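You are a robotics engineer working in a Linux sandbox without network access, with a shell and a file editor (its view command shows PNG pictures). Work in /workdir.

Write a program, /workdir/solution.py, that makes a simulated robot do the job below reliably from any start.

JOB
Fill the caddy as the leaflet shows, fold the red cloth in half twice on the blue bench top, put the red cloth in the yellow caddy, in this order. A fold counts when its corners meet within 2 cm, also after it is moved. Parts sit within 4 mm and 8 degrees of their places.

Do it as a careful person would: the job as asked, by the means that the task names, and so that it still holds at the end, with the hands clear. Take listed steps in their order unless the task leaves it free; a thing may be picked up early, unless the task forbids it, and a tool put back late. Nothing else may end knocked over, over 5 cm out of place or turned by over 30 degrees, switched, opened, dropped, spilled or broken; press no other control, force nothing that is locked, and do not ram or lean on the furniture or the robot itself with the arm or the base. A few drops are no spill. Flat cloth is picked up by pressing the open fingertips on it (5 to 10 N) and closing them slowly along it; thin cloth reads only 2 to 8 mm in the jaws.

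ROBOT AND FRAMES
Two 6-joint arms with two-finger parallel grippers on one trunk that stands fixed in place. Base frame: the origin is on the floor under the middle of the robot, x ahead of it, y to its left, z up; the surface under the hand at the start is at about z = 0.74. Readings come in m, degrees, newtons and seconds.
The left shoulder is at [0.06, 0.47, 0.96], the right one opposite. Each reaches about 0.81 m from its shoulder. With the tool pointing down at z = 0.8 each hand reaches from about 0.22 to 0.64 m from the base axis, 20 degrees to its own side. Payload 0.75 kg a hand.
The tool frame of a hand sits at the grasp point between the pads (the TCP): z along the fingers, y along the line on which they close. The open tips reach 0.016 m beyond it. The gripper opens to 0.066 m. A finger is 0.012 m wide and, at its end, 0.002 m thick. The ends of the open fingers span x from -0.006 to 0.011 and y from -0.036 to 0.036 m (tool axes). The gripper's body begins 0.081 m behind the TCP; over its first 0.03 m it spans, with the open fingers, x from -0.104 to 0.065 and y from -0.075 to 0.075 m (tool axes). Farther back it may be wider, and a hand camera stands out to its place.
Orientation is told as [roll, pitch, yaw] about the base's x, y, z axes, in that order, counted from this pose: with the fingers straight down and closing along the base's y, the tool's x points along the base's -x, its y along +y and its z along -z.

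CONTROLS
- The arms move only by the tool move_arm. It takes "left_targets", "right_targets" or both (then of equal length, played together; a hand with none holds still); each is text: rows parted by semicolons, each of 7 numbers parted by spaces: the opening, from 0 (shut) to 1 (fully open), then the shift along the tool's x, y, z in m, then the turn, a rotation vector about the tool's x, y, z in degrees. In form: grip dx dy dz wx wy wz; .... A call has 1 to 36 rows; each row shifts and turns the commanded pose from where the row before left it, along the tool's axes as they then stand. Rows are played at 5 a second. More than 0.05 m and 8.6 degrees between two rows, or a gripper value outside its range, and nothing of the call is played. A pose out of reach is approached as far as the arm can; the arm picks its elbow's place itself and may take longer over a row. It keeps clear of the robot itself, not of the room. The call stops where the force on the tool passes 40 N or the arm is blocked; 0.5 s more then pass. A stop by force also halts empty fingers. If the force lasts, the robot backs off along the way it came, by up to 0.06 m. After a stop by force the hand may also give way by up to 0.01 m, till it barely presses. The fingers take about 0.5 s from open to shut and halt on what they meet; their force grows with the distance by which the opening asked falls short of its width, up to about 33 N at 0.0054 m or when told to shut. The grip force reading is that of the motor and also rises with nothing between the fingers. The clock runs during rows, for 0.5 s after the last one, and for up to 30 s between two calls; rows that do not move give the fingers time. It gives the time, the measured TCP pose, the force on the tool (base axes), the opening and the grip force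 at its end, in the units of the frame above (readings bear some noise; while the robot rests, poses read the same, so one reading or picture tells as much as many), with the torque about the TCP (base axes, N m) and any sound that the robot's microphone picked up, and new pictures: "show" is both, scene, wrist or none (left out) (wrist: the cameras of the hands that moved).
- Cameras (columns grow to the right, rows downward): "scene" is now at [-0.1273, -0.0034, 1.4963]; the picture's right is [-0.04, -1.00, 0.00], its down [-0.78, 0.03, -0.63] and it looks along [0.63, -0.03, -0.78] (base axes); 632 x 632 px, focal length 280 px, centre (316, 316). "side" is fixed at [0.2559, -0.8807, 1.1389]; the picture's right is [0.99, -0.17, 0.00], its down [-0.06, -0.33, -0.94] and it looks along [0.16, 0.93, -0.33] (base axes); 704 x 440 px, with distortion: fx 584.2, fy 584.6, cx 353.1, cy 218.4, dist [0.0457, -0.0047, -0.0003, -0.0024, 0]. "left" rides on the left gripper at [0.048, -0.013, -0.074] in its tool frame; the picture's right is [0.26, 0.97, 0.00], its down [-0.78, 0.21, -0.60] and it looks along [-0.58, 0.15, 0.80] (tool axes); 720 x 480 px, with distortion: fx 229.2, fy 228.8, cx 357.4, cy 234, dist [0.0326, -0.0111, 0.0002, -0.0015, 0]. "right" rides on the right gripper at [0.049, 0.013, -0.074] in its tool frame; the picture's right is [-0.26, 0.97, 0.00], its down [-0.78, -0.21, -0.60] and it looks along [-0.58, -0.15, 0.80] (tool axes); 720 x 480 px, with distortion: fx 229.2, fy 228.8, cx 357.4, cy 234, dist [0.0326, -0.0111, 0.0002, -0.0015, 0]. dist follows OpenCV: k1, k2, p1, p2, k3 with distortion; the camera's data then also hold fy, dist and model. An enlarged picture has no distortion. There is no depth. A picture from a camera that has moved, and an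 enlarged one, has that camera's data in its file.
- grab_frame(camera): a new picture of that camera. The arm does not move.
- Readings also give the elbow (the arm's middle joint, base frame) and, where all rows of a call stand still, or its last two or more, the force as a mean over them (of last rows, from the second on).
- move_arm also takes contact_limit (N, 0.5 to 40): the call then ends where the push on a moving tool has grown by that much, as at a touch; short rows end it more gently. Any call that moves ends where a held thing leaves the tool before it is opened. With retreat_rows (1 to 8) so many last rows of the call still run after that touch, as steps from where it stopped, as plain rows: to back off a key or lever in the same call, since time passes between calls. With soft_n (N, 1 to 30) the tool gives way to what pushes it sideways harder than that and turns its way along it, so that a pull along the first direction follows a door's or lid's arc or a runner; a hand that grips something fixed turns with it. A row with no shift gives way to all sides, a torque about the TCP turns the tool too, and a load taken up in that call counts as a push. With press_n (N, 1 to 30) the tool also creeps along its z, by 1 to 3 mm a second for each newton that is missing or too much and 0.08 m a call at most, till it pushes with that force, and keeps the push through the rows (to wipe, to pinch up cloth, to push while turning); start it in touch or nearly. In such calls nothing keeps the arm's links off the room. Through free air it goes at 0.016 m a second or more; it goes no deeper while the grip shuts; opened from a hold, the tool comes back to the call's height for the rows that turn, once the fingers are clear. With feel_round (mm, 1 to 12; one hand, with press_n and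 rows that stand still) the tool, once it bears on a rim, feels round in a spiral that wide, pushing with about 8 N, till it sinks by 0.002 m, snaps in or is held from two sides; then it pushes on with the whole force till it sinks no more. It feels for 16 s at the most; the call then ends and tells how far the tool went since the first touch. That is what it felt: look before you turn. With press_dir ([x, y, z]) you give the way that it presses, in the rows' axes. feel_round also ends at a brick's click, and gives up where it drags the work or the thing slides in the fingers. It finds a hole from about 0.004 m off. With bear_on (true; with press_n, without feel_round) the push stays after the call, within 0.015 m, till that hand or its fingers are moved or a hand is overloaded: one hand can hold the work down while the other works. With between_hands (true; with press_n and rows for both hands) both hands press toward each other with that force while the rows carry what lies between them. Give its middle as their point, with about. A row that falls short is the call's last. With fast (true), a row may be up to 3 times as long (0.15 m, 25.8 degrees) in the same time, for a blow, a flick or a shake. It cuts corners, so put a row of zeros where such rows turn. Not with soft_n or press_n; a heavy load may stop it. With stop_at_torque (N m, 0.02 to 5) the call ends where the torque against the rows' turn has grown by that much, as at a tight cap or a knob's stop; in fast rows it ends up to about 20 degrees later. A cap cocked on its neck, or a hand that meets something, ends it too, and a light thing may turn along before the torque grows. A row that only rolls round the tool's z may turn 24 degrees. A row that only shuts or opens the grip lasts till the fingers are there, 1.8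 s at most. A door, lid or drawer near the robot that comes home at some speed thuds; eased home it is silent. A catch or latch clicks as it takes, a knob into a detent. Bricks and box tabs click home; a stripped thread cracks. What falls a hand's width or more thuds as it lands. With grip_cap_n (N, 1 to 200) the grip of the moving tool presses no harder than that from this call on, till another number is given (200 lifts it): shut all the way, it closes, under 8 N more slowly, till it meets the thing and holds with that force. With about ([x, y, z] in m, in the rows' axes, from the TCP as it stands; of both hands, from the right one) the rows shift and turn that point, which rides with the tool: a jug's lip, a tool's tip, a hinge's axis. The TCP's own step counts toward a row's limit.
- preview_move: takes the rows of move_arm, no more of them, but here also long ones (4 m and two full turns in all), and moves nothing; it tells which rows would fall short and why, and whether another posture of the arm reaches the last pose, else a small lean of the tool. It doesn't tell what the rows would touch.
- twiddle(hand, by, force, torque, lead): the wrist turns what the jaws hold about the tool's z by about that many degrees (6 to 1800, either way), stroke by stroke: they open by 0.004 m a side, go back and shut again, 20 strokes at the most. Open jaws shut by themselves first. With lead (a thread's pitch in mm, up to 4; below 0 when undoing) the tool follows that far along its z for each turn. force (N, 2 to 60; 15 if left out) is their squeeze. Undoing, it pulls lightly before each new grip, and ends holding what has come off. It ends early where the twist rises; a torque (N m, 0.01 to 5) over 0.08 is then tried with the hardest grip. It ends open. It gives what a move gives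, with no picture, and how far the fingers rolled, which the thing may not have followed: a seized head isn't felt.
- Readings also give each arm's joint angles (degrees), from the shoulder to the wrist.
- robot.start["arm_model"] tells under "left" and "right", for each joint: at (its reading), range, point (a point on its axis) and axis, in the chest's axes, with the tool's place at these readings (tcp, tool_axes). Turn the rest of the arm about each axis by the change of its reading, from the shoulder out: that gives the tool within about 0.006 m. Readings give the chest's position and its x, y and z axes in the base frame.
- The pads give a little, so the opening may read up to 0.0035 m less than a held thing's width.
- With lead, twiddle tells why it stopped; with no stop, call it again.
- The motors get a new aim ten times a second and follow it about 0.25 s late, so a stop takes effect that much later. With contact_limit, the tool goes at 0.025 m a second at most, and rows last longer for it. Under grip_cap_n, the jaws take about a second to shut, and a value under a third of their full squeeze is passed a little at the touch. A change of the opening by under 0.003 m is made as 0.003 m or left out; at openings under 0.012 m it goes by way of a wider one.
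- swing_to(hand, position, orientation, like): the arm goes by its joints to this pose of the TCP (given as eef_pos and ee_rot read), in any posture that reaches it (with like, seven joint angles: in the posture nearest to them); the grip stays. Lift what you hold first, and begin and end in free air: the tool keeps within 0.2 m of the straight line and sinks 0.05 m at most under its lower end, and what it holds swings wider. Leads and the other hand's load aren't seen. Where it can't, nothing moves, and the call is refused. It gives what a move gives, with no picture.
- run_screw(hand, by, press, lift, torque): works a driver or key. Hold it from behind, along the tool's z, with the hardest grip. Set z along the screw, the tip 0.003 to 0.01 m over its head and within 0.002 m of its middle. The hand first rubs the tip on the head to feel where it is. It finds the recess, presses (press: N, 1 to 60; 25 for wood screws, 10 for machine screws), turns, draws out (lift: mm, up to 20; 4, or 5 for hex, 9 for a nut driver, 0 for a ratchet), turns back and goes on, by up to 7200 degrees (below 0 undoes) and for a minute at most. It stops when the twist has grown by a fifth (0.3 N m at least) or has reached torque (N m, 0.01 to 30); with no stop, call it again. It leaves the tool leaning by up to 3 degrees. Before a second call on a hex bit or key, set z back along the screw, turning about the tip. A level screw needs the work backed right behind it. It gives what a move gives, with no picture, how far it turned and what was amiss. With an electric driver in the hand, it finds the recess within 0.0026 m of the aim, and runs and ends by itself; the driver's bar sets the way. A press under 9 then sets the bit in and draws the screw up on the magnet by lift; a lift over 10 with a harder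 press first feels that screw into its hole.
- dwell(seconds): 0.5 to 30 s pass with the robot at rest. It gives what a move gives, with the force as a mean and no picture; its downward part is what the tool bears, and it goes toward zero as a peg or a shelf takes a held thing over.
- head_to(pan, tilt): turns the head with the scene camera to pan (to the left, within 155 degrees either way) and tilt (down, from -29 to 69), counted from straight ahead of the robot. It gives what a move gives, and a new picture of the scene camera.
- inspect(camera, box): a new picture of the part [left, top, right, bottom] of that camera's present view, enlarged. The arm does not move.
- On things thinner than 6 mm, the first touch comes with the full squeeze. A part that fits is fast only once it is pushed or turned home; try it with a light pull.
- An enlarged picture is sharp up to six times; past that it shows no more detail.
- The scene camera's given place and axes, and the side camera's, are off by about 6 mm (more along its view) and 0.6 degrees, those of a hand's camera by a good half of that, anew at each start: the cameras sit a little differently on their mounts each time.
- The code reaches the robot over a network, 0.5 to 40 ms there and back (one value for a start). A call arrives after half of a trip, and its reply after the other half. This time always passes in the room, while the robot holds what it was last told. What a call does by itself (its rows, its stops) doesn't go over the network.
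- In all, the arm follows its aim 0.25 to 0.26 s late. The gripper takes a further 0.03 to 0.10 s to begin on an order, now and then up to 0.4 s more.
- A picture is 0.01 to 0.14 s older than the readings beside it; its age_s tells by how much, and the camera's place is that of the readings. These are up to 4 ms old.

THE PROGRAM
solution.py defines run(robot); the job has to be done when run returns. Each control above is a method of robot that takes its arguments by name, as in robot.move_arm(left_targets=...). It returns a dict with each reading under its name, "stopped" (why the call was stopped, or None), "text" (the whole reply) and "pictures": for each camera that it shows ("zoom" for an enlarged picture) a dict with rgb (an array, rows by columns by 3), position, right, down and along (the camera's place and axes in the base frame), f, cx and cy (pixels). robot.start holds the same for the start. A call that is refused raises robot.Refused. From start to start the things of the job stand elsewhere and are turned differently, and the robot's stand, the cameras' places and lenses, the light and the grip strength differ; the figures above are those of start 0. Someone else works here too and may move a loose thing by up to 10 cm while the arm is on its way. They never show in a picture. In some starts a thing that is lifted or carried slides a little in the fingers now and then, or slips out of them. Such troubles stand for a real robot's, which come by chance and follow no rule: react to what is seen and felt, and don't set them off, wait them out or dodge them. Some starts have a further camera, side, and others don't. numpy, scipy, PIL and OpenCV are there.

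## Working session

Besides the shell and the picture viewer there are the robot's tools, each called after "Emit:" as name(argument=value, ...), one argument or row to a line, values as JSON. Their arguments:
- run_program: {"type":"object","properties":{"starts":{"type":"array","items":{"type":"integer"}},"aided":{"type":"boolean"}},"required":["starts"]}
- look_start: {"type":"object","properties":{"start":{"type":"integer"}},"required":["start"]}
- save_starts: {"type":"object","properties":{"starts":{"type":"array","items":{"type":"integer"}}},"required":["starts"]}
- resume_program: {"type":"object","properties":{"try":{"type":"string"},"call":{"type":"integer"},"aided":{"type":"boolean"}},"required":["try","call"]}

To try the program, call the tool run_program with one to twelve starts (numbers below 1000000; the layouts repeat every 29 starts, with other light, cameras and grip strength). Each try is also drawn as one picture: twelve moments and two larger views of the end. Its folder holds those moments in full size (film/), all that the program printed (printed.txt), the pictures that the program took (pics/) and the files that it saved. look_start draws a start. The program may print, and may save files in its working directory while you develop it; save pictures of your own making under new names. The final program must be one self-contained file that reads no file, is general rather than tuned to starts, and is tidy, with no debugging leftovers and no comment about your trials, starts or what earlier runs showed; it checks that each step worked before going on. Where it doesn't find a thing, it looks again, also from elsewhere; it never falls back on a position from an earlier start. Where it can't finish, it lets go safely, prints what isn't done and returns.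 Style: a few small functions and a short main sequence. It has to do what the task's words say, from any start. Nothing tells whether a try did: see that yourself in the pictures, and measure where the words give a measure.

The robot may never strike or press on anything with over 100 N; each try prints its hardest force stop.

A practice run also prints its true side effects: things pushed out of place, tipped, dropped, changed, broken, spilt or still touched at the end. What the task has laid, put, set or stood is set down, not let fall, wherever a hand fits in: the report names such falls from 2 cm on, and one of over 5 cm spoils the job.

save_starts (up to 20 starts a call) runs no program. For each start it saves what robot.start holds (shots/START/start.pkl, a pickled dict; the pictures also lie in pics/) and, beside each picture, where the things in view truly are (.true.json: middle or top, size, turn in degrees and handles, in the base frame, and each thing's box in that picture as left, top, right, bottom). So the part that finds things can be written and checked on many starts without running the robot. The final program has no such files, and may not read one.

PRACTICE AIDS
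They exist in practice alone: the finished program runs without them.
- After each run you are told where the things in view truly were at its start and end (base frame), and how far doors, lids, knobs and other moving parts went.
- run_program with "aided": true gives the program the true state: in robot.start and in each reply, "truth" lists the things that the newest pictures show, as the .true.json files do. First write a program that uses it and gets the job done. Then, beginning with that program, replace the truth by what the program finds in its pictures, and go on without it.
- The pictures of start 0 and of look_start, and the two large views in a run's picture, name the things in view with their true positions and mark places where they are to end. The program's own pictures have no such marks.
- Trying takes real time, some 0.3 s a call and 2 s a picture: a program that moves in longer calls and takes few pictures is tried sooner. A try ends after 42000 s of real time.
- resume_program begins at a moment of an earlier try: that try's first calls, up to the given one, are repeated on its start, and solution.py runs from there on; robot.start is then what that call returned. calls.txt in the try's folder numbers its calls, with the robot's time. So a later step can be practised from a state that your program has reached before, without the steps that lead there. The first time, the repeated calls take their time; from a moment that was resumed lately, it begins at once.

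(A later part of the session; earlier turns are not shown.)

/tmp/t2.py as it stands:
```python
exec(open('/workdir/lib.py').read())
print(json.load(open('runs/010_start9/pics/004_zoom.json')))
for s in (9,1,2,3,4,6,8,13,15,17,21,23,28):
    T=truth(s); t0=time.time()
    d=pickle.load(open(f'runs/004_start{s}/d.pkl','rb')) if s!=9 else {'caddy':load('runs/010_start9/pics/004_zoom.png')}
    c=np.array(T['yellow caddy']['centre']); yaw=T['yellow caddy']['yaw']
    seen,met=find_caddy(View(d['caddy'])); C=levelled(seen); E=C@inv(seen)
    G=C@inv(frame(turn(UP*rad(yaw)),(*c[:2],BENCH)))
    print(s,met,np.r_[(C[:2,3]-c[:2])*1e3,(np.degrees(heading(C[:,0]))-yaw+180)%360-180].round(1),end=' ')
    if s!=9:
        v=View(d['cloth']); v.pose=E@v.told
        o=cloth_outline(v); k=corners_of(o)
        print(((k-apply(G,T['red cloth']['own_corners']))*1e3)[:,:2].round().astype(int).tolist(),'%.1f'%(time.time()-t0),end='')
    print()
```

```bash
cd /workdir && cat src/e_haul.py src/f_fold.py
```

```text
# ---------------------------------------------------------------- sliding the caddy

BERTH = on_bench((0.4, -0.16))      # where the left hand reaches the caddy's bay, clear of the parts
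PIVOT = frame(origin=(0.06, 0, 0))  # the filled caddy turns most readily about this point
WALL_GRIPS = np.array([             # in the caddy's frame; none leans over the parts
    tip_pose((x, y, 0.013 + 0.008 * np.sin(tilt)), yaw, tilt)
    for xs, ys, yaws, tilts in [([-0.128], (-0.08, 0, 0.06), (90, -90), (0, 15, 30)),
                                ((-0.085, -0.04), (-0.122, 0.122), [0], (0, 15, 30)),
                                ([-0.04], (-0.122, 0.122), [180], [0]), ([-0.08], (-0.122, 0.122), [180], (0, 15))]
    for x, y, yaw, tilt in itertools.product(xs, ys, rad(yaws), rad(tilts))])


def find_clutter(cell):
    """Points of the bench that something other than the filled caddy covers."""
    view = overview(cell)
    covered = np.float32(colours(view) != "bench")
    own = [caddy_corners(cell.caddy, 0.008), *(corners_round(part, seat(cell.caddy, part), 0.005) for part in PARTS)]
    for points in own:
        cv2.fillConvexPoly(covered, cv2.convexHull(view.pixel(points).astype(np.int32)), 0)
    points = np.array(list(itertools.product(np.arange(0.18, 0.76, 0.01), np.arange(-0.8, 0.3, 0.01), [BENCH])))
    return points[sample(cv2.blur(covered, (5, 5)), view.pixel(points)[None])[0] > 0.6]


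def routes(start, goal):
    """Ways for the caddy, as poses a short step apart: its pivot goes by a third place, and it turns on the way."""
    (first, last), yaw = ((pose @ PIVOT)[:2, 3] for pose in (start, goal)), heading(start[:, 0])
    spin = heading((inv(start) @ goal)[:, 0])
    places = [first, last, *itertools.product((0.42, 0.46, 0.5), (min(first[1], last[1]) - 0.04, (first[1] + last[1]) / 2))]
    spins = [spin] if abs(spin) < rad(140) else [spin, spin - 2 * np.pi * np.sign(spin)]
    for spin, via, share in itertools.product(spins, places, (0, 0.5, 1)):
        stops, steps = np.array([[*first, yaw], [*via, yaw + spin * share], [*last, yaw + spin]]), []
        for a, b in itertools.pairwise(stops):
            steps += list(np.linspace(a, b, int(np.ceil(norm((b - a) / [0.02, 0.02, rad(7)]))), endpoint=False))
        yield np.array([on_bench(step, step[2]) @ inv(PIVOT) for step in steps + [stops[-1]]])


def grip_costs(arm, route):
    """For each step of a route and each wall grip: how hard it wrings the fingers; inf where the arm can't follow."""
    hands = route[:, None] @ WALL_GRIPS
    points, wrists = hands[..., :3, 3], hands[..., :3, 3] - WRIST * hands[..., :3, 2]
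    stretch, outward = norm(wrists - arm.shoulder, axis=-1), unit((wrists - arm.shoulder)[..., :2])
    lean, spin = ((hands[..., :2, 2] * outward).sum(-1), np.cross(hands[..., :3, 1], UP)[..., :2])
    fine = ((0.22 + 0.5 * lean < stretch) & (stretch < 0.575) & ((spin * outward).sum(-1) > np.cos(rad(150)))
            & (np.minimum(points, (points + wrists) / 2)[..., 0] > 0.29))
    weights = apply_each(route, np.array([[[0.04, 0, 0]]]))[0, :, 0]
    shifts, turns = np.diff(weights, axis=0), np.diff(np.unwrap([heading(pose[:, 0]) for pose in route]))
    lengths = np.hypot(norm(shifts, axis=1), 0.1 * turns)[:, None]
    torques = 0.1 ** 2 * turns[:, None] + np.cross(weights[1:, None] - points[1:], shifts[:, None])[..., 2]
    return np.where(fine[1:] & fine[:-1], lengths * (1 + np.abs(lean[1:]) + (torques / lengths / 0.08) ** 4), np.inf)


def plan_haul(arm, route, clutter):
    """The cost of a route with its best grips, the first of these, and the part of the route that it serves."""
    totals, lasts = np.zeros(len(WALL_GRIPS)), np.zeros(len(WALL_GRIPS), int)
    for costs in grip_costs(arm, route)[::-1]:
        change = totals > totals.min() + 0.5
        totals, lasts = costs + np.where(change, totals.min() + 0.5, totals), np.where(change, 1, lasts + 1)
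    swept = (np.abs(apply_each(inv(route), clutter[None])[0, ..., :2]) < 0.145).all(-1).any(0)
    return totals.min() + 0.05 * swept.sum(), WALL_GRIPS[totals.argmin()], route[:lasts[totals.argmin()] + 1]


def haul(cell, goal, clutter):
    """Slide the caddy to a pose by its wall."""
    arm = cell.right
    for _ in range(7):
        if norm(gap(cell.caddy, goal) / np.repeat([0.02, rad(10)], 3)) < 1:
            return
        cost, grip, route = min((plan_haul(arm, route, clutter) for route in routes(cell.caddy, goal)), key=lambda plan: plan[0])
        print('haul',round(cost,2),len(route),grip[:3,3],np.degrees([heading(grip[:,1])-np.pi/2,np.arccos(-grip[2,2])]).round(),route[-1][:2,3],round(np.degrees(heading(route[-1][:,0])))) #DEV
        if cost == np.inf:
            break
        try:
            slide_by_wall(arm, route @ grip)
        except Trouble as trouble:
            print(f"{trouble}; trying again")
        arm.jaws(0.2, 0.3)
        arm.move(arm.raised(arm.hand(), 0.04), arm.raised(arm.hand(), 0.15), step=0.02)
        survey(cell)
        caddy_truth(cell,route[-1]) #DEV
    raise Trouble("the caddy doesn't slide to its place")


def slide_by_wall(arm, hands):
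    """Pinch the caddy's wall with the first of these poses and go through the others."""
    arm.swing(arm.raised(hands[0], 0.16))
    arm.jaws(0.3)
    before = arm.hand()
    if arm.sight() is None or norm(gap(before, arm.hand())[:3]) > 0.02:
        raise Trouble("the caddy isn't where it was")
    arm.move(arm.raised(hands[0], 0.04))
    arm.settle(arm.raised(hands[0], 0.025), 0.003)
    arm.move(hands[0], step=0.01)
    arm.jaws(0, 0, grip_cap_n=200)
    say(arm,'wall',hands[0]) #DEV
    if not 0.002 < arm.reading("finger_gap") < 0.009:
        raise Trouble("the fingers missed the caddy's wall")
    arm.move(*hands[1:], hands[-1])
    say(arm,'hauled',hands[-1]) #DEV


# ---------------------------------------------------------------- handling the cloth

EX, EY = np.eye(3)[:2]
CREASE = 0.023                      # how much cloth stands above the fingertips in a pinch
TAB = 0.024                         # how much cloth lies between the fingers in a grip on its faces


def box_round(points, margin):
    return list(itertools.product(*zip(np.min(points, 0) - margin, np.max(points, 0) + margin)))


def see_cloth(cell):
    """The cloth in an enlarged scene picture, with the arms aside."""
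    cell.clear()
    view = cell.scene(box_round(Cloth(cell.turn_head(20)).outline, 0.04))
    cloth_truth(cell,'see',Cloth(view)) #DEV
    return Cloth(view)


def hover(arm, pose, cloth):
    """Go over a pose on the cloth, and measure the hand's place on the cloth's outline."""
    arm.swing(arm.eased(shifted(pose, UP * 0.13)))
    arm.jaws(1)
    eye, information, met = cloth.fit(arm.look())
    print('sight',arm.side,met.sum(),len(met),(gap(arm.eye(),eye)*U).round(1)) #DEV
    if met.sum() < 25 or norm(gap(arm.eye(), eye)[:3]) > 0.025:
        raise Trouble("the cloth isn't where it was")
    arm.doubt[[12, 13], [12, 13]] += 0.003 ** 2
    arm.learn_eye(eye, information)


def align(arm, pose, cloth, point, *ways):
    """Look closely at the cloth's sides that lie these ways from a point on it, with the hand turned as in
    the pose, and correct the arm's place by them."""
    rims = np.array([cloth.rim(point, way) for way in ways])
    over = arm.eased(frame(pose[:3, :3], rims.mean(0) + UP * 0.06) @ frame(origin=(-0.035, 0, 0)) @ inv(TIP))
    arm.swing(arm.eased(shifted(over, UP * 0.07)))
    arm.jaws(0)
    arm.move(over)
    seen = Cloth(arm.look(box_round(rims, np.array([0.04, 0.04, 0]))))
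    shift = sum(rim - seen.rim(rim - way * 0.022, way) for rim, way in zip(rims, ways))
    print('align',mm(shift)) #DEV
    if norm(shift) > 0.02:
        raise Trouble("the cloth isn't where it was")
    arm.errors = arm.errors + np.r_[np.zeros(12), shift, 0]
    arm.jaws(1)


def rise(arm):
    """Take the push off the bench and go up."""
    arm.cell.play({arm: [(shifted(arm.aim, UP * lift), arm.grip) for lift in (0.02, 0.04)]})
    arm.move(arm.eased(shifted(arm.hand(), UP * 0.1)))


def slide(arm, cloth, start, *goals):
    """Press the open fingertips on the cloth and slide it along the bench."""
    hover(arm, start, cloth)
    arm.press(start, 4)
    arm.move(*goals, step=0.015, press_n=7)
    say(arm,'slid',goals[-1]) #DEV
    rise(arm)


def clench(cell, arms):
    """Shut the fingers on cloth; where they halt with a weak grip, shut them anew."""
    cell.play({arm: [(arm.aim, 0)] for arm in arms}, grip_cap_n=200)
    for slack in (0.03, 0.05, 0.015, 0.08):
        weak = [arm for arm in arms if arm.reading("gripper_force") < 14]
        if weak:
            print('FIRM',[(a.reading('finger_gap'),a.reading('gripper_force')) for a in weak]) #DEV
            cell.play({arm: [(arm.aim, arm.reading("finger_gap") / 0.066 + slack), (arm.aim, 0)] for arm in weak})


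def slip_out(arm, way):
    """Let go of cloth that lies on the lower finger: that one stays, then slides out along a way."""
    across = arm.hand()[:3, 1] * np.sign(arm.hand()[2, 1])
    arm.cell.play({arm: [(shifted(arm.aim, across * 0.033 * x), x) for x in (0.2, 0.3, 0.4)]})
    hand = arm.hand()
    arm.move(*(arm.eased(shifted(hand, way * out + UP * up)) for out, up in ((0.035, 0.004), (0.055, 0.03), (0.06, 0.12))),
             step=0.015)


# ---------------------------------------------------------------- the first fold

def pinch_pose(arm, point, yaw, most):
    """The pose for a pinch that leans no more than the arm needs; None if that is more than `most` degrees."""
    poses = (tip_pose(point, yaw, tilt) for tilt in rad(np.arange(6, most, 2)))
    return next((pose for pose in poses if arm.stretch(pose) < 0.572), None)


def right_limit(cell):
    """The y to which the cloth is brought for the right hand, which has to stay clear of the filled caddy."""
    tall = max(seat(cell.caddy, part)[1, 3] for part in PARTS)
    return max(0.0, caddy_corners(cell.caddy)[:, 1].max() + 0.04, tall + 0.13)


def fold_place(cell, cloth):
    """Where the middle of the cloth is to lie, so that both hands reach it."""
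    return np.array([np.clip(cloth.middle[0] - 0.02, 0.395, 0.41), right_limit(cell) + cloth.width / 2, BENCH + 0.001])


def draw_near(cell, cloth):
    """Slide the flat cloth by its right edge to where the right hand reaches it."""
    start = cloth.rim(cloth.middle, -cloth.leftward) + cloth.leftward * 0.03 - UP * 0.001
    goal = fold_place(cell, cloth) - EY * (cloth.width / 2 - 0.03)
    slide(cell.left, cloth, tip_pose(start, heading(-cloth.leftward)), tip_pose(goal, -np.pi / 2))


def middle_poses(cell, cloth, most):
    """For each hand, its pose for a pinch at its end of the cloth's middle line; None if out of reach."""
    poses = {}
    for arm, near, far, side, more in ((cell.left, 0, 3, 1, 0.001), (cell.right, 1, 2, -1, 0.003)):
        outward = cloth.leftward * side
        point = cloth.corners[far] + unit(cloth.corners[near] - cloth.corners[far]) * (cloth.depth / 2 + more)
        point = cloth.rim(point - outward * 0.03, outward) - outward * 0.019 - UP * 0.001
        poses[arm] = pinch_pose(arm, point, heading(-outward), most)
    return poses


def nip(cell, poses):
    """Press the open fingertips on the cloth and close them slowly along it."""
    light = {}
    for arm, pose in poses.items():
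        arm.jaws(0.7, grip_cap_n=200)
        light[arm] = arm.press(pose, 8)
    A=ab(cell,poses) #DEV
    cell.play({arm: [(shifted(arm.aim, -UP * 0.0002 * (i % 2)), x) for i, x in enumerate(np.linspace(0.635, 0.18, 8))]
               for arm in poses})
    cell.play({arm: [(light[arm], 0.18), (shifted(light[arm], UP * 0.0005), 0.18)] for arm in poses})
    clench(cell, poses)
    pinch_note(cell,poses,A) #DEV


def pinched_evenly(cell, cloth, depth):
    """Whether both hands hold cloth, and have drawn the near corners in by no more than a finger's travel."""
    view = cell.scene(box_round(cloth.outline, 0.04))
    drawn = [(cloth.corner(near, view) - cloth.corners[3 - near]) @ cloth.ahead + depth for near in (0, 1)]
    print('drawn',mm(drawn)) #DEV
    return max(drawn) < 0.032 and min(arm.reading("finger_gap") for arm in cell.arms) >= 0.0017


def smooth(cell, depth):
    """Undo the pinch: the fingers open along the cloth, and a ridge that is left is drawn out by the far half."""
    cell.play({arm: [(shifted(arm.loaded(arm.aim, -UP * 6), UP * 0.0002 * (i % 2)), x)
                     for i, x in enumerate(np.linspace(0, 0.85, 12))] for arm in cell.arms})
    for arm in cell.arms:
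        rise(arm)
    cloth = see_cloth(cell)
    ridge = depth - cloth.sides.min()
    if ridge > 0.012:
        point = cloth.middle + cloth.ahead * 0.075 + cloth.leftward * 0.06 * np.sign(cloth.sides[1] - cloth.sides[0])
        arm, way = min(cell.arms, key=lambda arm: norm(point - arm.shoulder)), cloth.ahead * (ridge + 0.012)
        goal = arm.eased(tip_pose(point + way, heading(way)))
        slide(arm, cloth, shifted(goal, -way), goal)


def lay_in_half(cell, cloth, poses):
    """Lift the cloth by its middle line, so that it hangs in two halves, and lay it down toward the robot."""
    left, right = ((pose @ TIP)[:3, 3] for pose in poses.values())
    start = frame(turn(UP * heading(np.cross(left - right, UP))), (left + right) / 2)
    half = cloth.depth / 2
    hang, goal = half - CREASE, frame(origin=fold_place(cell, cloth) - EX * (half / 2 - CREASE))
    drag = hang + 0.03

    def go(*stops):
        cell.move({arm: [arm.eased(line @ nudge([-x, 0, z, 0, -rad(roll), 0]) @ inv(start) @ poses[arm])
                         for line, x, z, roll in stops] for arm in poses}, step=0.02)

    top = shifted(goal, EX * drag)
    go((start, 0, 0.02, 0), (start, 0, half / 2, 0), (blend(start, top, 0.1), 0, half, 0),
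       *((blend(start, top, share), 0, half + 0.02, 0) for share in (0.25, 0.5, 0.75, 1)))
    go(*((goal, -drag * (1 - share), height, 15 * share) for share, height in
         ((0, hang + 0.005), (0.25, hang - 0.02), (0.45, hang * 0.68), (0.65, hang * 0.44), (0.85, hang * 0.2), (1, 0.008))))
    cell.play({arm: [(arm.aim, 0.25), (arm.aim, 0.45)] for arm in poses})
    go((goal, 0.04, 0.012, 15), (goal, 0.045, 0.04, 15), (goal, 0.04, 0.13, 15))


def first_fold(cell, depth):
    """Fold the far half of the cloth, which is that deep, on the near half."""
    most, skip = 23, V['skip']
    for _ in range(8):
        cloth = see_cloth(cell)
        poses = middle_poses(cell, cloth, most)
        if any(pose is None for pose in poses.values()):
            draw_near(cell, cloth)
            most += 10
            continue
        for arm, pose in poses.items():
            hover(arm, pose, cloth)
        cell.cloth=cloth; skip-=1 #DEV
        nip(cell, poses)
        if pinched_evenly(cell, cloth, depth) and skip<0:
            return lay_in_half(cell, cloth, poses)
        smooth(cell, depth)
    raise Trouble("the fingers don't get hold of the cloth's middle")


# ---------------------------------------------------------------- gripping the cloth at the bench's edge

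class Brink:
    """The bench's left edge, over which the cloth is slid so that a finger gets under it."""

    def __init__(self, cell, x, yaw, roll, overhang):
        """Find the edge, and feel for it at x with the left hand turned as it will grip."""
        self.cell, self.arm, self.x, self.overhang = cell, cell.left, x, overhang
        self.axes = tip_pose(np.zeros(3), yaw, 0, roll)[:3, :3]
        xs, start = np.arange(x - 0.06, x + 0.1, 0.004), see_cloth(cell).outline[:, 1].max()
        ys = find_brink(cell.scene(), xs, np.arange(start - 0.06, 1.1, 0.001)) + np.arange(-0.03, 0.03, 0.001)
        self.y = find_brink(cell.scene([(xs[0], ys[0], BENCH), (xs[-1], ys[-1], BENCH)]), xs, ys)
        print('brink',round(self.y,4)) #DEV
        self.errors = self.feel()

    def feel(self):
        """Touch the bench's top and its side with shut fingers. Gives the arm's errors there."""
        arm = self.arm
        top, side = (frame(self.axes, point - way * (np.abs(way @ self.axes[:, :2]) @ [0.006, 0.002])) @ inv(TIP)
                     for way, point in ((-UP, (self.x, self.y - 0.025, BENCH)), (-EY, (self.x, self.y, BENCH - 0.012))))
        arm.swing(arm.eased(shifted(top, UP * 0.1)))
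        arm.jaws(0)
        arm.doubt[[13, 14], [13, 14]] += 0.005 ** 2
        arm.press(top, 4)
        arm.move(shifted(top, UP * 0.02), shifted(side, EY * 0.012 + UP * 0.032), step=0.02)
        arm.press(side, 4, -EY)
        arm.move(shifted(side, EY * 0.01), arm.eased(shifted(side, EY * 0.005 + UP * 0.12)), step=0.02)
        arm.jaws(1)
        return arm.errors

    def slide_out(self, left, right, inset):
        """Slide the folded cloth till its left side hangs over.

        left and right are the corners of its open side, and the grip is to be `inset` ahead of that side. What hangs
        over droops, so it is measured from the right corner. Gives the cloth, a frame at its left corner, and its length.
        """
        cloth, goal = see_cloth(self.cell), on_bench((self.x - inset, self.y + self.overhang))
        side = cloth.corner(left) - cloth.corner(right)
        length = norm(side)
        offset = inv(cloth.side_frame(right, length - 0.05)) @ on_bench(cloth.corner(left), heading(side) - np.pi / 2)
        for _ in range(4):
            corner = cloth.side_frame(right, length - 0.05) @ offset
            print('edge',(gap(goal,corner)*U).round(1)[[0,1,5]],round(length,3)); inF(self.cell,'edge',corner) #DEV
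            if np.all(np.abs(gap(goal, corner)[[0, 1, 5]]) < (0.02, 0.004, rad(4))):
                return cloth, corner, length
            touch = tip_pose((apply(inv(corner), cloth.middle)[0], -self.overhang - 0.03, 0.003), -np.pi / 2)
            slide(self.arm, cloth, corner @ touch, goal @ touch)
            cloth = see_cloth(self.cell)
        raise Trouble("the cloth doesn't slide to the bench's edge")

    def take(self, cloth, corner, inset, outward, least):
        """Grip all the overhanging layers from above and below. The lower finger comes in from `outward`,
        and rises as the jaws close. Gives the tool's pose on the cloth as it lay."""
        arm, shut = self.arm, corner @ frame(self.axes, (inset, -TAB, 0)) @ inv(TIP)

        def opened(back, height, opening):
            return shifted(shut, outward * back + UP * height + shut[:3, 1] * np.sign(shut[2, 1]) * opening / 2)

        arm.errors = self.errors
        align(arm, shut, cloth, apply(corner, (inset, -self.overhang - 0.025, 0.002)), -corner[:3, 0] * np.sign(inset))
        arm.move(arm.eased(opened(1, 0.03, 0.066)), arm.eased(opened(1, -0.026, 0.066)), step=0.02)
        arm.move(opened(0, -0.026, 0.066), step=0.015)
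        arm.settle(opened(0, -0.026, 0.066), 0.002, 2)
        say(arm,'under',opened(0, -0.026, 0.066)) #DEV
        heights, openings = np.linspace((-0.026, 0.066), (0.002, 0.016), 9)[1:].T
        aims = arm.aims([opened(0, height, opening) for height, opening in zip(heights, openings)])
        self.cell.play({arm: list(zip(aims, openings / 0.066))})
        clench(self.cell, [arm])
        say(arm,'shut',opened(0,.002,.016)); inF(self.cell,'shut',corner,1); intool(arm) #DEV
        if arm.reading("finger_gap") < least:
            raise Trouble("the fingers haven't got all the layers of the cloth")
        return shut


# ---------------------------------------------------------------- the second fold

def second_fold(cell, brink):
    """Take the left end of the once folded cloth by its faces and lay it over on the right end."""
    arm, inset, (cloth, strip, length) = cell.left, -0.06, brink.slide_out(3, 2, -0.06)
    radius = length / 2 - TAB

    def over(across, height, roll, drift=np.zeros(3)):
        point = (inset, -length / 2 - across * radius, height * radius)
        return arm.eased(shifted(strip @ tip_pose(point, 0, 0, rad(roll)), drift))

    align(arm, over(1, 0, 45), cloth, apply(strip, (-0.035, 0.035 - length, 0.002)), strip[:3, 0], -strip[:3, 1])
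    landing = arm.errors
    arm.move(shifted(arm.hand(), UP * 0.07))
    brink.take(cloth, strip, inset, strip[:3, 1] * 0.033, 0.0018)
    arm.move(over(-0.97, 0.08, -38), over(-0.88, 0.22, -38), over(-0.6, 0.55, -26), over(-0.3, 0.8, -12), over(0, 0.92, 0), step=0.02)
    print('switch',(gap(arm.hand(),arm.hand(None,landing))*U).round(1)) #DEV
    arm.errors = landing
    arm.move(over(0.3, 0.8, 18), over(0.55, 0.57, 36), over(0.75, 0.38, 45), step=0.02)
    drift = cloth.corner(1, cell.scene(box_round(cloth.corners[1:2], 0.05))) - cloth.corner(1)
    print('drift',mm(drift),round(length,3)); inF(cell,'mid',strip) #DEV
    drift = drift + strip[:3, :3] @ [V['ex'], V['ey'], 0]
    arm.move(over(0.96, 0.16, 45, drift), over(1, 0.09, 45, drift), step=0.015)
    arm.settle(over(1, 0.09, 45, drift), 0.002, 2)
    say(arm,'laid',over(1,.09,45,drift)); inF(cell,'laid',strip,1) #DEV
    slip_out(arm, -strip[:3, 1])
    arm.park(); inF(cell,'fold2',strip,1) #DEV


# ---------------------------------------------------------------- putting the cloth in the caddy

def turn_cloth(cell):
    """Turn the twice folded cloth round on the spot, so that its open corner becomes the near left one."""
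    cloth = see_cloth(cell)
    middle = cloth.middle + UP * 0.003
    slide(cell.left, cloth, tip_pose(middle, heading(cloth.leftward)),
          *(tip_pose((0.42, *middle[1:]), yaw) for yaw in (0, -np.pi / 2)))


def lay_in(cell, brink):
    """Lift the folded cloth by its open corner, let it hang, and lay it out in the caddy's bay."""
    arm, (cloth, packet, width) = cell.left, brink.slide_out(0, 1, 0.03)
    size = np.array([cloth.depth, -width, 0])
    brink.take(cloth, packet, 0.03, packet[:3, :3] @ along(rad(160)) * 0.055, 0.003)
    held = inv(packet) @ arm.hand() @ TIP
    way, length = unit((size - held[:3, 3]) * [1, 1, 0]), norm((size - held[:3, 3])[:2]) - 0.008

    def over(corner, onward, height, lean):
        axes = turn(np.cross(way, UP) * rad(lean)) @ held[:3, :3]
        return arm.eased(corner @ frame(axes, held[:3, 3] * [1, 1, 0] + (way * onward + UP * height) * length) @ inv(TIP))

    arm.move(*(over(packet, *stop) for stop in ((0, 0.05, 0), (0.085, 0.25, 0), (0.25, 0.55, -5), (0.47, 0.8, -10),
                                                 (0.68, 0.97, -15), (0.76, 1.2, -17))), step=0.02)
    cloth_truth(cell,'hang',pic=True); intool(arm) #DEV
    survey(cell)
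    arm.errors = cell.home_errors
    place = cell.caddy @ frame(origin=np.array([-0.028, 0, FLOOR]) - size / 2)
    if V.get('bench'): place=on_bench((.45,.12))@frame(origin=-size/2) #DEV
    arm.move(shifted(over(packet, 0.76, 1.55, -17), -EY * 0.1), over(place, 0.3, 1.55, -17), over(place, 0.8, 1.45, -17),
             over(place, 0.82, 1.1, -17))
    cloth_truth(cell,'over',pic=True,F=place) #DEV
    arm.move(*(over(place, onward, height, -17) for onward, height in
               ((0.8, 0.98), (0.72, 0.9), (0.55, 0.72), (0.33, 0.5), (0.13, 0.27), (0, 0.07))), step=0.015)
    say(arm,'laid',over(place,0,.07,-17)); cloth_truth(cell,'laid',pic=True,F=place) #DEV
    slip_out(arm, -place[:3, :3] @ way)
    arm.park(); cloth_truth(cell,'in',pic=True,F=place) #DEV
```

```bash
cd /workdir && cat src/x_dev.py src/x_dev2.py src/g3.py src/e11.py mk.sh c1.sh c2.sh m7.py t25.py t28.py; ls; ls runs | tail -30
```

```text
import pickle
np.set_printoptions(precision=3,suppress=True,linewidth=170)
TRUTH={}
import builtins
_log=open('log.txt','w')
def print(*a): builtins.print(*a,file=_log,flush=True)
_call=Cell.call
def _note(r):
    for t in r.get('truth') or []: TRUTH[t['name']+('T' if 'top' in t else '')]=t
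def _spy(self,control,**a):
    r=_call(self,control,**a); _note(r)
    if r.get('stopped'): print('STOP',r['time_s'],r['stopped'])
    extra=[l for l in r['text'].split('\n') if not l.startswith(('left_','right_','time_s','chest','head pan','truth','left joints','right joints','stopped','stops so')) and l.strip()]
    if extra and control in ('move_arm','swing_to'): print('TEXT',r.get('time_s'),' | '.join(extra)[:260])
    return r
Cell.call=_spy
U=np.repeat([1e3,57.3],3)
LAYS=np.array([[0.455, -0.2, 0.384, 0.258], [0.51, -0.227, 0.398, 0.266], [0.509, -0.284, 0.399, 0.239], [0.534, -0.249, 0.385, 0.236], [0.44, -0.045, 0.404, 0.432], [0.511, -0.257, 0.401, 0.272], [0.56, -0.494, 0.455, 0.02], [0.455, -0.35, 0.384, 0.06], [0.557, -0.21, 0.459, 0.298], [0.496, -0.358, 0.41, 0.104], [0.455, -0.2, 0.41, 0.204], [0.471, -0.299, 0.384, 0.208], [0.474, -0.45, 0.415, 0.072], [0.505, -0.15, 0.447, 0.284], [0.455, -0.3, 0.387, 0.146], [0.487, -0.394, 0.405, 0.165], [0.507, -0.344, 0.383, 0.118], [0.455, -0.2, 0.415, 0.232], [0.51, -0.259, 0.407, 0.264], [0.481, -0.324, 0.418, 0.088], [0.539, -0.256, 0.397, 0.171], [0.447, -0.406, 0.377, 0.079], [0.526, -0.317, 0.388, 0.114], [0.48, -0.354, 0.385, 0.134], [0.483, -0.216, 0.386, 0.219], [0.455, -0.2, 0.403, 0.221], [0.473, -0.22, 0.414, 0.266], [0.488, -0.237, 0.413, 0.227], [0.565, -0.34, 0.419, 0.154]])
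def layout():
    return int(np.argmin(norm(LAYS-[*TRUTH['yellow caddy']['centre'][:2],*TRUTH['red cloth']['centre'][:2]],axis=1)))
def say(arm,tag='',goal=None):
    H=arm.hand()
    print(tag,arm.side[0],'t',arm.cell.reply['time_s'],H[:3,3],'' if goal is None else (gap(goal,H)*U).round(1),'F',arm.reading('force'),'gap',arm.reading('finger_gap'),arm.reading('gripper_force'))
def to_scene(cell):
    t=TRUTH['yellow caddy']; return cell.caddy@inv(frame(turn(UP*rad(t['yaw'])),(*t['centre'][:2],BENCH)))
def cloth_old(cell,tag='',pic=True):
    if not hasattr(cell,'cbox'):
        m=np.array(TRUTH['red cloth']['centre']); cell.cbox=m+np.array([[-.2,.25,0],[.2,-.25,0],[.2,.25,.12],[-.2,-.25,0]])
    if pic: cell.scene(cell.cbox)
    t=TRUTH['red cloth']; c=apply(cell.G,t['own_corners'])
    print(tag,'cloth',(c-[0,0,.74]).__mul__(1000).round().astype(int).tolist(),t['top_z'],t.get('lies_open')); return c

def guarded(f):
    def run(robot):
        try: f(robot)
        except Exception:
            import traceback; print(traceback.format_exc()[-700:])
    return run
N={'purple':'purple capped bottle','blue':'blue capped bottle','green':'green capped bottle','red':'red capped bottle','spirit':'small spirit bottle','thermometer':'thermometer case','marker':'black labelling marker'}
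D=[]
def keep(tag,v,arm,part,**more):
    D.append(dict(tag=tag,k=part.name,rgb=cv2.imencode('.png',v.rgb.astype(np.uint8))[1],pose=v.pose,focal=v.focal,centre=v.centre,dist=v.dist,hand=arm.hand(),truth=dict(TRUTH.get(N[part.name],{})),caddy=arm.cell.caddy,**more))
    pickle.dump(D[-1],open('d.pkl','ab'))
def err(cell,part,pose):
    t=TRUTH.get(N[part.name])
    if not t: return ''
    return ((apply(pose,UP*part.height/2)-apply(cell.G,t['centre']))*1e3).round(1),round((np.degrees(heading(pose[:,0])-heading(cell.G[:,0]))-t['yaw']+90+180)%360-180),t['tilt']
def again(robot):
    """pop the next queued experiment and rebuild the cell of its try"""
    import os,types
    jobs=eval(open('/workdir/queue.txt').read())
    here=np.array(robot.start['left_joint angles']); t=robot.start['time_s']
    for i,(name,kw) in enumerate(jobs):
        if not any(abs(float(l.split()[1])-t)<.11 and 'swing_to' in l for l in open(f'/workdir/runs/{name}/calls.txt') if l[0].isdigit()): continue
        try: os.close(os.open(f'/workdir/q/{i}',os.O_CREAT|os.O_EXCL)); break
        except FileExistsError: pass
    print('JOB',i,name,kw)
    s=pickle.load(open(f"/workdir/runs/{kw.pop('state',name)}/{kw.pop('file','state')}.pkl","rb"))
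    first=s.get('start') or pickle.load(open(f"/workdir/shots/{name.split('start')[1]}/start.pkl",'rb'))
    cell=Cell(types.SimpleNamespace(start=first)); cell.robot,cell.reply,cell.first,cell.more=robot,robot.start,first,s.get('more',{}); _note(first)
    cell.caddy,cell.G,cell.scene_error=s['caddy'],s['G'],s['se']
    for a,e in zip(cell.arms,s['errors']): a.errors,a.doubt,a.aim,a.leaning=e; a.grip=.45
    cell.lenses['scene']=View(cell.call('head_to',pan=s.get('pan',0),tilt=50)['pictures']['scene'])
    return cell,kw
V=dict(off=.0035,tilt=6,most=41,skip=0,tab=.024,gx=.06,ex=.0,ey=0)
def own(cell): return apply(cell.G, TRUTH['red cloth']['own_corners'])
def spread(c): return int(round(1e3*max(norm(a-b) for a in c for b in c)))
def mm(x): return (np.array(x)*1e3).round().astype(int).tolist()
def cloth_truth(cell,tag,seen=None,pic=False,F=None):
    if not TRUTH: return
    if pic:
        m=apply(cell.G,TRUTH['red cloth']['centre']); t=cell.left.tip(); m=(m+t)/2 if t[2]<1.06 else m; m[2]=.8; cell.scene(m+np.array([[-.15,.25,-.06],[.15,-.25,0],[.15,.2,.14],[-.15,-.25,-.06]]))
    c=own(cell); t=TRUTH['red cloth']
    print('C',tag,cell.reply['time_s'],mm(c[0]-[0,0,BENCH]),'rel',mm(c[1:]-c[0]),'S',spread(c),'pairs',spread(c[[0,3]]),spread(c[[1,2]]),t['top_z'],t['lies_open'],
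      '' if F is None else ('inF',mm(apply(inv(F),c)[:,:2].mean(0)),mm(apply(inv(F),apply(cell.G,t['corners']))[:,:2])))
    if seen is not None: print('  seen',mm((seen.corners-apply(cell.G,t['corners'])[[np.argmin(norm(apply(cell.G,t['corners'])-k,axis=1)) for k in seen.corners]])[:,:2]),'box-own',mm((seen.corner(0)-c[0])[:2]),mm((seen.corner(1)-c[1])[:2]),'size',mm([seen.depth,seen.width]),round(np.degrees(heading(seen.ahead))))
def intool(arm):
    if TRUTH: print('  tool',mm(apply(inv(arm.hand()@TIP),own(arm.cell))),arm.reading('finger_gap'),arm.reading('gripper_force'))
def caddy_truth(cell,pose):
    if not TRUTH: return
    t=TRUTH['yellow caddyT']; T=cell.G@frame(turn(UP*rad(t['yaw'])),(*t['top'][:2],BENCH))@frame(origin=(.028,0,0))
    print('caddy',T[:2,3],t['yaw'],'off plan',(gap(pose,T)*U).round()[[0,1,5]],'seen',(gap(T,cell.caddy)*U).round()[[0,1,5]],[np.r_[e[0][:2],e[1]].round().astype(int).tolist() for p in PARTS for e in [err(cell,p,seat(T,p))] if e])
def begin(robot,arms=(0,1)):
    cell=Cell(robot); _note(robot.start); k=layout(); survey(cell); cell.G=to_scene(cell)
    for i in arms: calibrate(cell.arms[i]); cell.arms[i].park()
    return cell,k
def save(cell,name='state'): print('SAVE',name,cell.reply['time_s']); pickle.dump(dict(start=getattr(cell,'first',cell.robot.start),more=getattr(cell,'more',{}),errors=[(a.errors,a.doubt,a.aim,a.leaning) for a in cell.arms],caddy=cell.caddy,G=cell.G,se=cell.scene_error,pan=round(cell.reply['head pan, tilt'][0]/10)*10),open(name+'.pkl','wb'))
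def start_no(robot):
    import glob
    for f in glob.glob('/workdir/shots/*/start.pkl'):
        s=pickle.load(open(f,'rb'))
        if s['left_joint angles']==robot.start['left_joint angles'] and np.allclose(s['pictures']['scene']['position'],robot.start['pictures']['scene']['position'],atol=1e-5): return int(f.split('/')[-2])
    return -1
def inF(cell,tag,F,pic=False):
    if not TRUTH: return
    if pic: cell.scene(apply(F,[[-.18,.03,0],[.05,-.42,0],[.05,.03,.2],[-.18,-.42,0]]))
    c=apply(inv(F),own(cell)); print('F',tag,mm(c[[0,3,1,2]]),'d',mm((c[[0,3]].mean(0)-c[[1,2]].mean(0))[:2]),'S',spread(c),cell.left.reading('finger_gap'))
def ab(cell,poses):
    if not TRUTH: return
    cell.view=cell.scene(box_round(cell.cloth.outline,.04)); c=own(cell); out=[]
    for arm,n,f in ((cell.left,0,3),(cell.right,1,2)):
        u=unit(c[f]-c[n]); t=arm.tip(); out.append(np.array([(t-c[n])@u,(c[f]-t)@u]))
    return np.array(out)
def pack(v): return dict(rgb=cv2.imencode('.png',v.rgb.astype(np.uint8))[1],pose=v.pose,focal=v.focal,centre=v.centre,dist=v.dist)
def pinch_note(cell,poses,A):
    if not TRUTH: return
    C=ab(cell,poses)
    print('Q',*[f"| t{np.degrees(np.arccos(-poses[a][2,2])):.0f} {mm(A[i,0]-A[i,1])} {mm(A[i]-C[i])} ={mm(C[i,0]-C[i,1])} g{a.reading('finger_gap')*1e4:.0f}" for i,a in enumerate(poses)])
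    pickle.dump(dict(before=pack(cell.cloth.view),after=pack(cell.view),tips=[a.tip() for a in poses],own=own(cell),A=A,C=C,gaps=[a.reading('finger_gap') for a in poses]),open('pinch.pkl','ab'))
def rest(cell,stage=1):
    V['bench']=1; cell.home_errors=cell.left.errors
    if stage<2: second_fold(cell,Brink(cell,.39,0,-rad(38),.034)); see_cloth(cell); save(cell,'state2')
    turn_cloth(cell); lay_in(cell,Brink(cell,.375,rad(45),-rad(45),.037))
@guarded
def run(robot):
    if robot.start['time_s']>1:
        cell,kw=again(robot)
        for a in cell.arms: a.grip=1
        return rest(cell,**kw)
    cell,k=begin(robot)
    first_fold(cell,see_cloth(cell).depth); see_cloth(cell); save(cell); rest(cell)
@guarded
def run(robot):
    cell=Cell(robot); _note(robot.start); survey(cell)
    if TRUTH: cell.G=to_scene(cell)
    for a in cell.arms: calibrate(a); a.park()
    fill(cell)
#!/bin/bash
cd /workdir; cat src/a_base.py src/b_view.py src/b_item.py src/c_arm.py $(for f in "$@"; do echo src/$f.py; done) > solution.py; python3 -m py_compile solution.py; date
#!/bin/bash
# c1.sh run 'starts' regex width
for k in $2; do echo "== $k"; grep -E "$3" /workdir/runs/$1_start$k/log.txt | uniq | sed "s/, /,/g; s/  */ /g; s/\],\[/ /g; s/[][]//g" | cut -c1-${4:-100}; done
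#!/bin/bash
# c2.sh 'runs' regex width
for r in $1; do for d in /workdir/runs/${r}_*; do echo "== $(basename $d)"; grep -E "$2" $d/log.txt | uniq | sed "s/, /,/g; s/  */ /g; s/\],\[/ /g; s/[][]//g" | cut -c1-${3:-100}; done; done
import sys,glob,cv2,numpy as np
# m7.py size last kinds run... : the last pictures of these kinds, one row per try
h,n=int(sys.argv[1]),int(sys.argv[2]); rows=[]
for r in sys.argv[4:]:
  for d in sorted(glob.glob(f'runs/{r}*') if '_' not in r else [f'runs/{r}']):
    fs=[f for f in sorted(glob.glob(d+'/pics/*.png')) if f.split('_')[-1][:-4] in sys.argv[3].split(',')][-n:]; row=[]
    for f in fs:
        im=cv2.imread(f)
        if im.shape[1]>im.shape[0]: im=im[40:340,210:510]
        im=cv2.resize(im,(h,h),interpolation=cv2.INTER_AREA); t=d[5:].replace('start','')+':'+f.split('/')[-1][:3]
        cv2.putText(im,t,(3,14),0,0.4,(0,0,0),3); cv2.putText(im,t,(3,14),0,0.4,(0,255,255),1); row.append(im)
    rows.append(np.hstack(row+[np.zeros((h,h,3),np.uint8)]*(n-len(row))))
k=max(1,1900//(h*n)) if len(rows)>4 else 1; rows+=[rows[0]*0]*(-len(rows)%k)
cv2.imwrite('v/a.png',np.vstack([np.hstack(rows[i:i+k]) for i in range(0,len(rows),k)]))
from t2 import *
import pickle,types
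def unpack(d):
    v=View.__new__(View); v.rgb=cv2.imdecode(d['rgb'],1).astype(np.float32); v.pose=v.told=d['pose']; v.focal,v.centre,v.dist=d['focal'],d['centre'],d['dist']; return v
def items(pat,name='pinch'):
    for f in sorted(glob.glob(f'runs/{pat}/{name}.pkl')):
        h=open(f,'rb')
        while True:
            try: yield f.split('/')[1],pickle.load(h)
            except EOFError: break
if __name__=='__main__':
    ims=[]
    for n,d in items('084_*'):
        v=unpack(d['after']); im=v.rgb[...,::-1].astype(np.uint8).copy()
        for p in v.pixel(np.array(d['tips'])): cv2.circle(im,tuple(int(x) for x in p),3,(0,255,0),-1)
        im=cv2.resize(im,(460,460),interpolation=cv2.INTER_AREA); cv2.putText(im,n,(5,18),0,.6,(0,255,255),2); ims.append(im)
    cv2.imwrite('v/a.png',np.vstack([np.hstack(ims[:4]),np.hstack(ims[4:8])]))
from t25 import *
exec(open('src/b_item.py').read())
P={p.name:p for p in PARTS}; ims=[]; H=[]
for n,d in items('0[12][0789]_*','d'):
    if d['tag']=='held' and (d['truth'].get('tilt',0)>=4 or (d['k'] in('thermometer','marker') and -d['hand'][2,2]<np.cos(rad(33)))): H.append((n,d))
pickle.dump(H,open('held.pkl','wb'))
for n,d in H: print(n[:3],n[9:],d['k'][:4],'t%d'%np.degrees(np.arccos(-d['hand'][2,2])),'true',d['truth'].get('tilt'),'fit %d'%np.degrees(np.arccos(d['fit'][2,2])),end='; ')
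sel=[x for x in H if x[0] in('020_start42','020_start49','020_start51')][:8]
for n,d in sel:
    v=unpack(d); im=v.rgb[...,::-1].astype(np.uint8).copy(); ims.append(cv2.resize(im,(450,300),interpolation=cv2.INTER_AREA))
ims+=[ims[0]*0]*(8-len(ims)); cv2.imwrite('v/a.png',np.vstack([np.hstack(ims[:4]),np.hstack(ims[4:])]))
__pycache__
c1.sh
c2.sh
f1.py
k1.py
k2.py
lay.py
lg.sh
lib.py
m2.py
m3.py
m4.py
m5.py
m6.py
m7.py
mk.sh
mont.py
pics
q
queue.txt
runs
shots
solution.py
src
src_old
start0
t1.py
t10.py
t11.py
t12.py
t13.py
t14.py
t15.py
t16.py
t17.py
t18.py
t19.py
t2.py
t20.py
t21.py
t22.py
t23.py
t24.py
t25.py
t26.py
t27.py
t28.py
t3.py
t4.py
t5.py
t6.py
t7.py
t8.py
t9.py
tr.py
v
083_start21
083_start22
083_start23
083_start28
083_start6
084_start12
084_start16
084_start19
084_start21
084_start22
084_start23
084_start28
084_start6
085_start12
085_start16
085_start19
085_start21
085_start22
085_start23
085_start28
085_start6
086_start35
086_start41
086_start43
086_start44
086_start45
086_start48
086_start51
086_start57
087_start6
```

```bash
cd /workdir && cat t2.py | head -20; sed -i "s/items('0\[12\]\[0789\]_\*','d')/items('020_*','d')/" t28.py && python3 t28.py
```

```text
import json,glob,cv2,numpy as np,re
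ns={}
exec(''.join(open(f'src/{n}.py').read() for n in ('a_base','b_view')),ns); globals().update(ns)
def load(f):
    j=json.load(open(f[:-3]+'json')); j['rgb']=cv2.imread(f)[...,::-1]; return View(j)
if __name__=='__main__':
  can=np.full((900,1400,3),255,np.uint8)
  for k,col in ((6,(0,0,255)),(15,(0,160,0)),(19,(255,0,0)),(28,(0,0,0))):
    f=[f for f in sorted(glob.glob(f'runs/069_start{k}/pics/*_zoom.png')) if int(f[-12:-9])>26][0]
    v=load(f); c=Cloth(v); C=c.corners
    for i in range(4):
        a,b=C[[0,3,0,1][i]],C[[1,2,3,2][i]]; u=unit(b-a); n=np.cross(UP,u)
        s=(c.outline-a)@u; d=(c.outline-a)@n; m=(np.abs(d)<.02)&(s>0)&(s<norm(b-a)); o=np.argsort(s[m]); s,d=s[m][o],d[m][o]
        d=np.convolve(d,np.ones(7)/7,'same')
        for x,y in zip(s,d): cv2.circle(can,(int(20+x*3500),int(110+220*i-y*8000)),1,col,-1)
  for x in range(0,400,20): cv2.line(can,(int(20+x*3.5),0),(int(20+x*3.5),900),(220,220,220)); cv2.putText(can,str(x),(int(20+x*3.5),12),0,.4,(0,0,0))
  cv2.imwrite('v/a.png',can)
020 42 spir t18 true 4 fit 3; 020 42 ther t49 true 3 fit 1; 020 42 ther t49 true 3 fit 1; 020 49 ther t36 true 1 fit 0; 020 49 ther t35 true 0 fit 0; 020 49 mark t45 true 2 fit 2; 020 49 mark t45 true 1 fit 0; 020 50 mark t16 true 4 fit 2; 020 51 ther t38 true 1 fit 0; 020 51 ther t38 true 1 fit 1; 020 51 mark t42 true 1 fit 0; 020 51 mark t41 true 0 fit 0; 
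```

View /workdir/v/a.png

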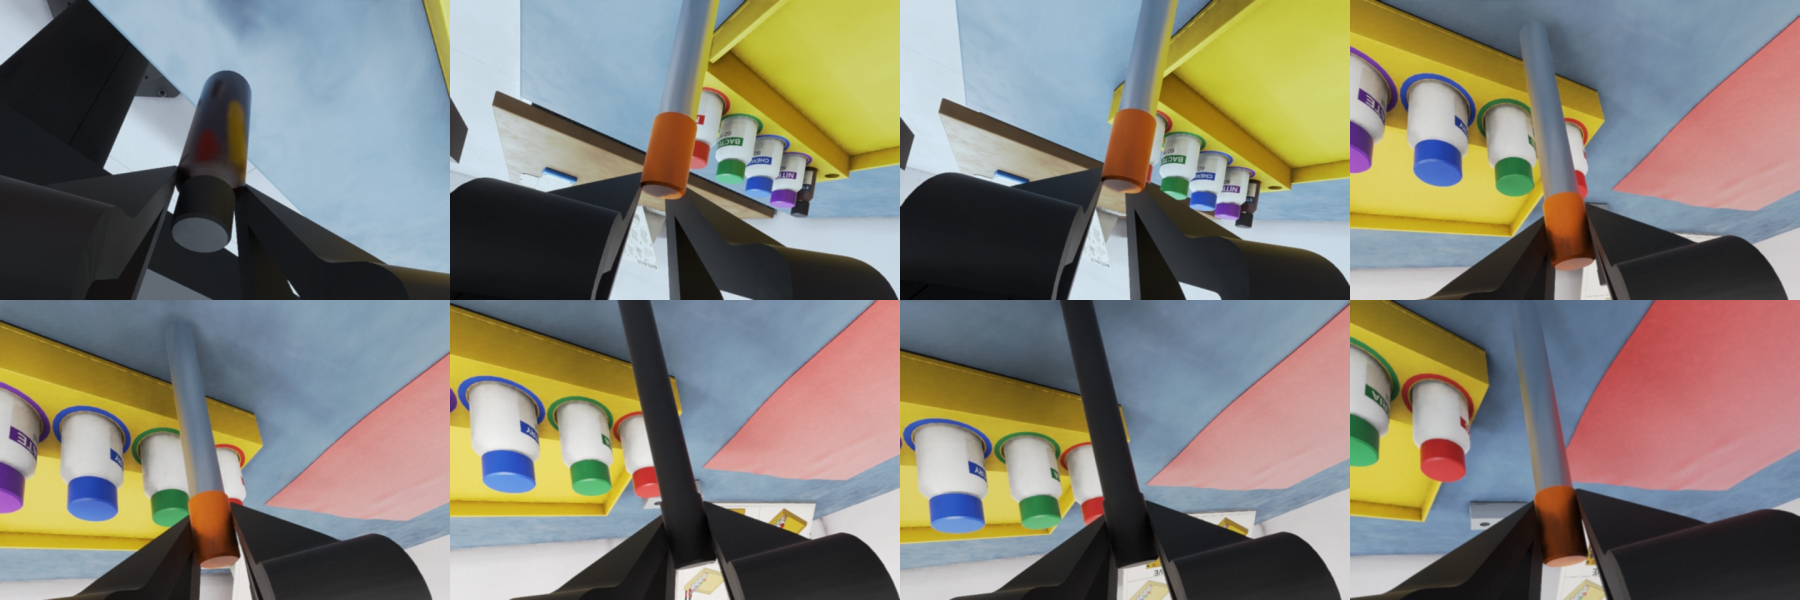

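```bash
cd /workdir && grep -nE "loc|plan|take|held|shut|STOP|trying|Trouble" runs/020_start42/log.txt runs/020_start42/printed.txt | tail -22 | cut -c1-230
```

```text
runs/020_start42/log.txt:146:plan left [ 0.3  -0.06  0.74] [ 18. 350. 211.]
runs/020_start42/log.txt:147:take spirit left 0.79 [ 1.2 -0.3 -0.7 -0.1 -0.4  0. ]
runs/020_start42/log.txt:148:shut l t 184.9 [0.499 0.019 0.827] [ 0.5 -1.9  0.2 -0.5 -0.   0.3] F [-4.8, 5.9, 3.4] gap 0.024 23.0
runs/020_start42/log.txt:149:held 0.89 0.67 [-0.8 -0.6  3.6  2.4 -1.2 -0. ] [ 7.4  0.3  4.6  3.1 -7.4  0.2] foot [27.3  1.9 81.1]
runs/020_start42/log.txt:150:held 0.93 0.91 [ 0.2  0.  -0.4  0.   0.1  0. ] [ 0.2  0.  -0.5  0.   0.2  0. ] foot [27.3  2.  81.5]
runs/020_start42/log.txt:160:loc spirit [ 0.303 -0.065  0.74 ] True (array([-0.1,  0.3, -0.6]), -1, 0)
runs/020_start42/log.txt:161:plan right [ 0.592 -0.249  0.745] [  0.  20. -34.]
runs/020_start42/log.txt:162:take spirit right 0.74 [ 0.1 -2.4 -1.9 -0.8 -0.5  0. ]
runs/020_start42/log.txt:163:shut r t 217.5 [ 0.303 -0.067  0.827] [ 0.6 -0.6 -0.4  0.2  0.5  0.3] F [0.8, 1.7, 7.7] gap 0.0179 23.4
runs/020_start42/log.txt:164:held 0.73 0.71 [-1.5 -1.5  2.3 -0.2 -0.3 -0. ] [-1.8 -1.7  1.8 -0.6 -0.3 -0. ] foot [-0.9  0.9 86.3]
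runs/020_start42/log.txt:166:held 0.76 0.63 [-0.3 -0.2 -0.3 -0.3  0.1  0. ] [ 2.  -1.8 -0.4 -1.6 -1.7 -0. ] foot [-1.1  1.2 86.6]
runs/020_start42/log.txt:168:held 0.75 0.75 [-0.2 -0.1 -0.4 -0.3 -0.  -0. ] [ 1.9 -1.6 -0.4 -1.4 -1.6 -0. ] foot [-0.9  1.1 86.7]
runs/020_start42/log.txt:189:loc thermometer [0.664 0.048 0.741] True (array([ 5.8,  1.2, -3.5]), -178, 0)
runs/020_start42/log.txt:190:plan left [ 0.34 -0.16  0.74] [ 50. 330. 291.]
runs/020_start42/log.txt:191:take thermometer left 0.71 [-5.3 -0.2  1.9  0.9  0.4 -0. ]
runs/020_start42/log.txt:192:shut l t 251.6 [0.661 0.045 0.857] [ 1.7 -0.4  0.2  0.1 -0.1 -0. ] F [-6.5, 4.5, 3.0] gap 0.0128 23.3
runs/020_start42/log.txt:193:held 0.38 0.45 [-2.  -1.2  1.8 -0.6 -1.3  0. ] [ 22.6 -13.3   1.1  -4.3  -9.4   0. ] foot [88.9 -1.6 68.8]
runs/020_start42/log.txt:194:held 0.39 0.43 [ 0.3  0.1  1.6  0.  -0.7 -0. ] [ 30.7 -15.   -8.   -5.1 -11.4  -0.1] foot [87.5 -1.3 67.9]
runs/020_start42/log.txt:213:    spots, (pose, known) = free_spots(cell, view), locate(cell, view, part)
runs/020_start42/log.txt:215:  File "solution.py", line 794, in locate
runs/020_start42/log.txt:216:    raise Trouble(f"the {part.name} is lying")
runs/020_start42/log.txt:217:<run_path>.Trouble: the thermometer is lying
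```

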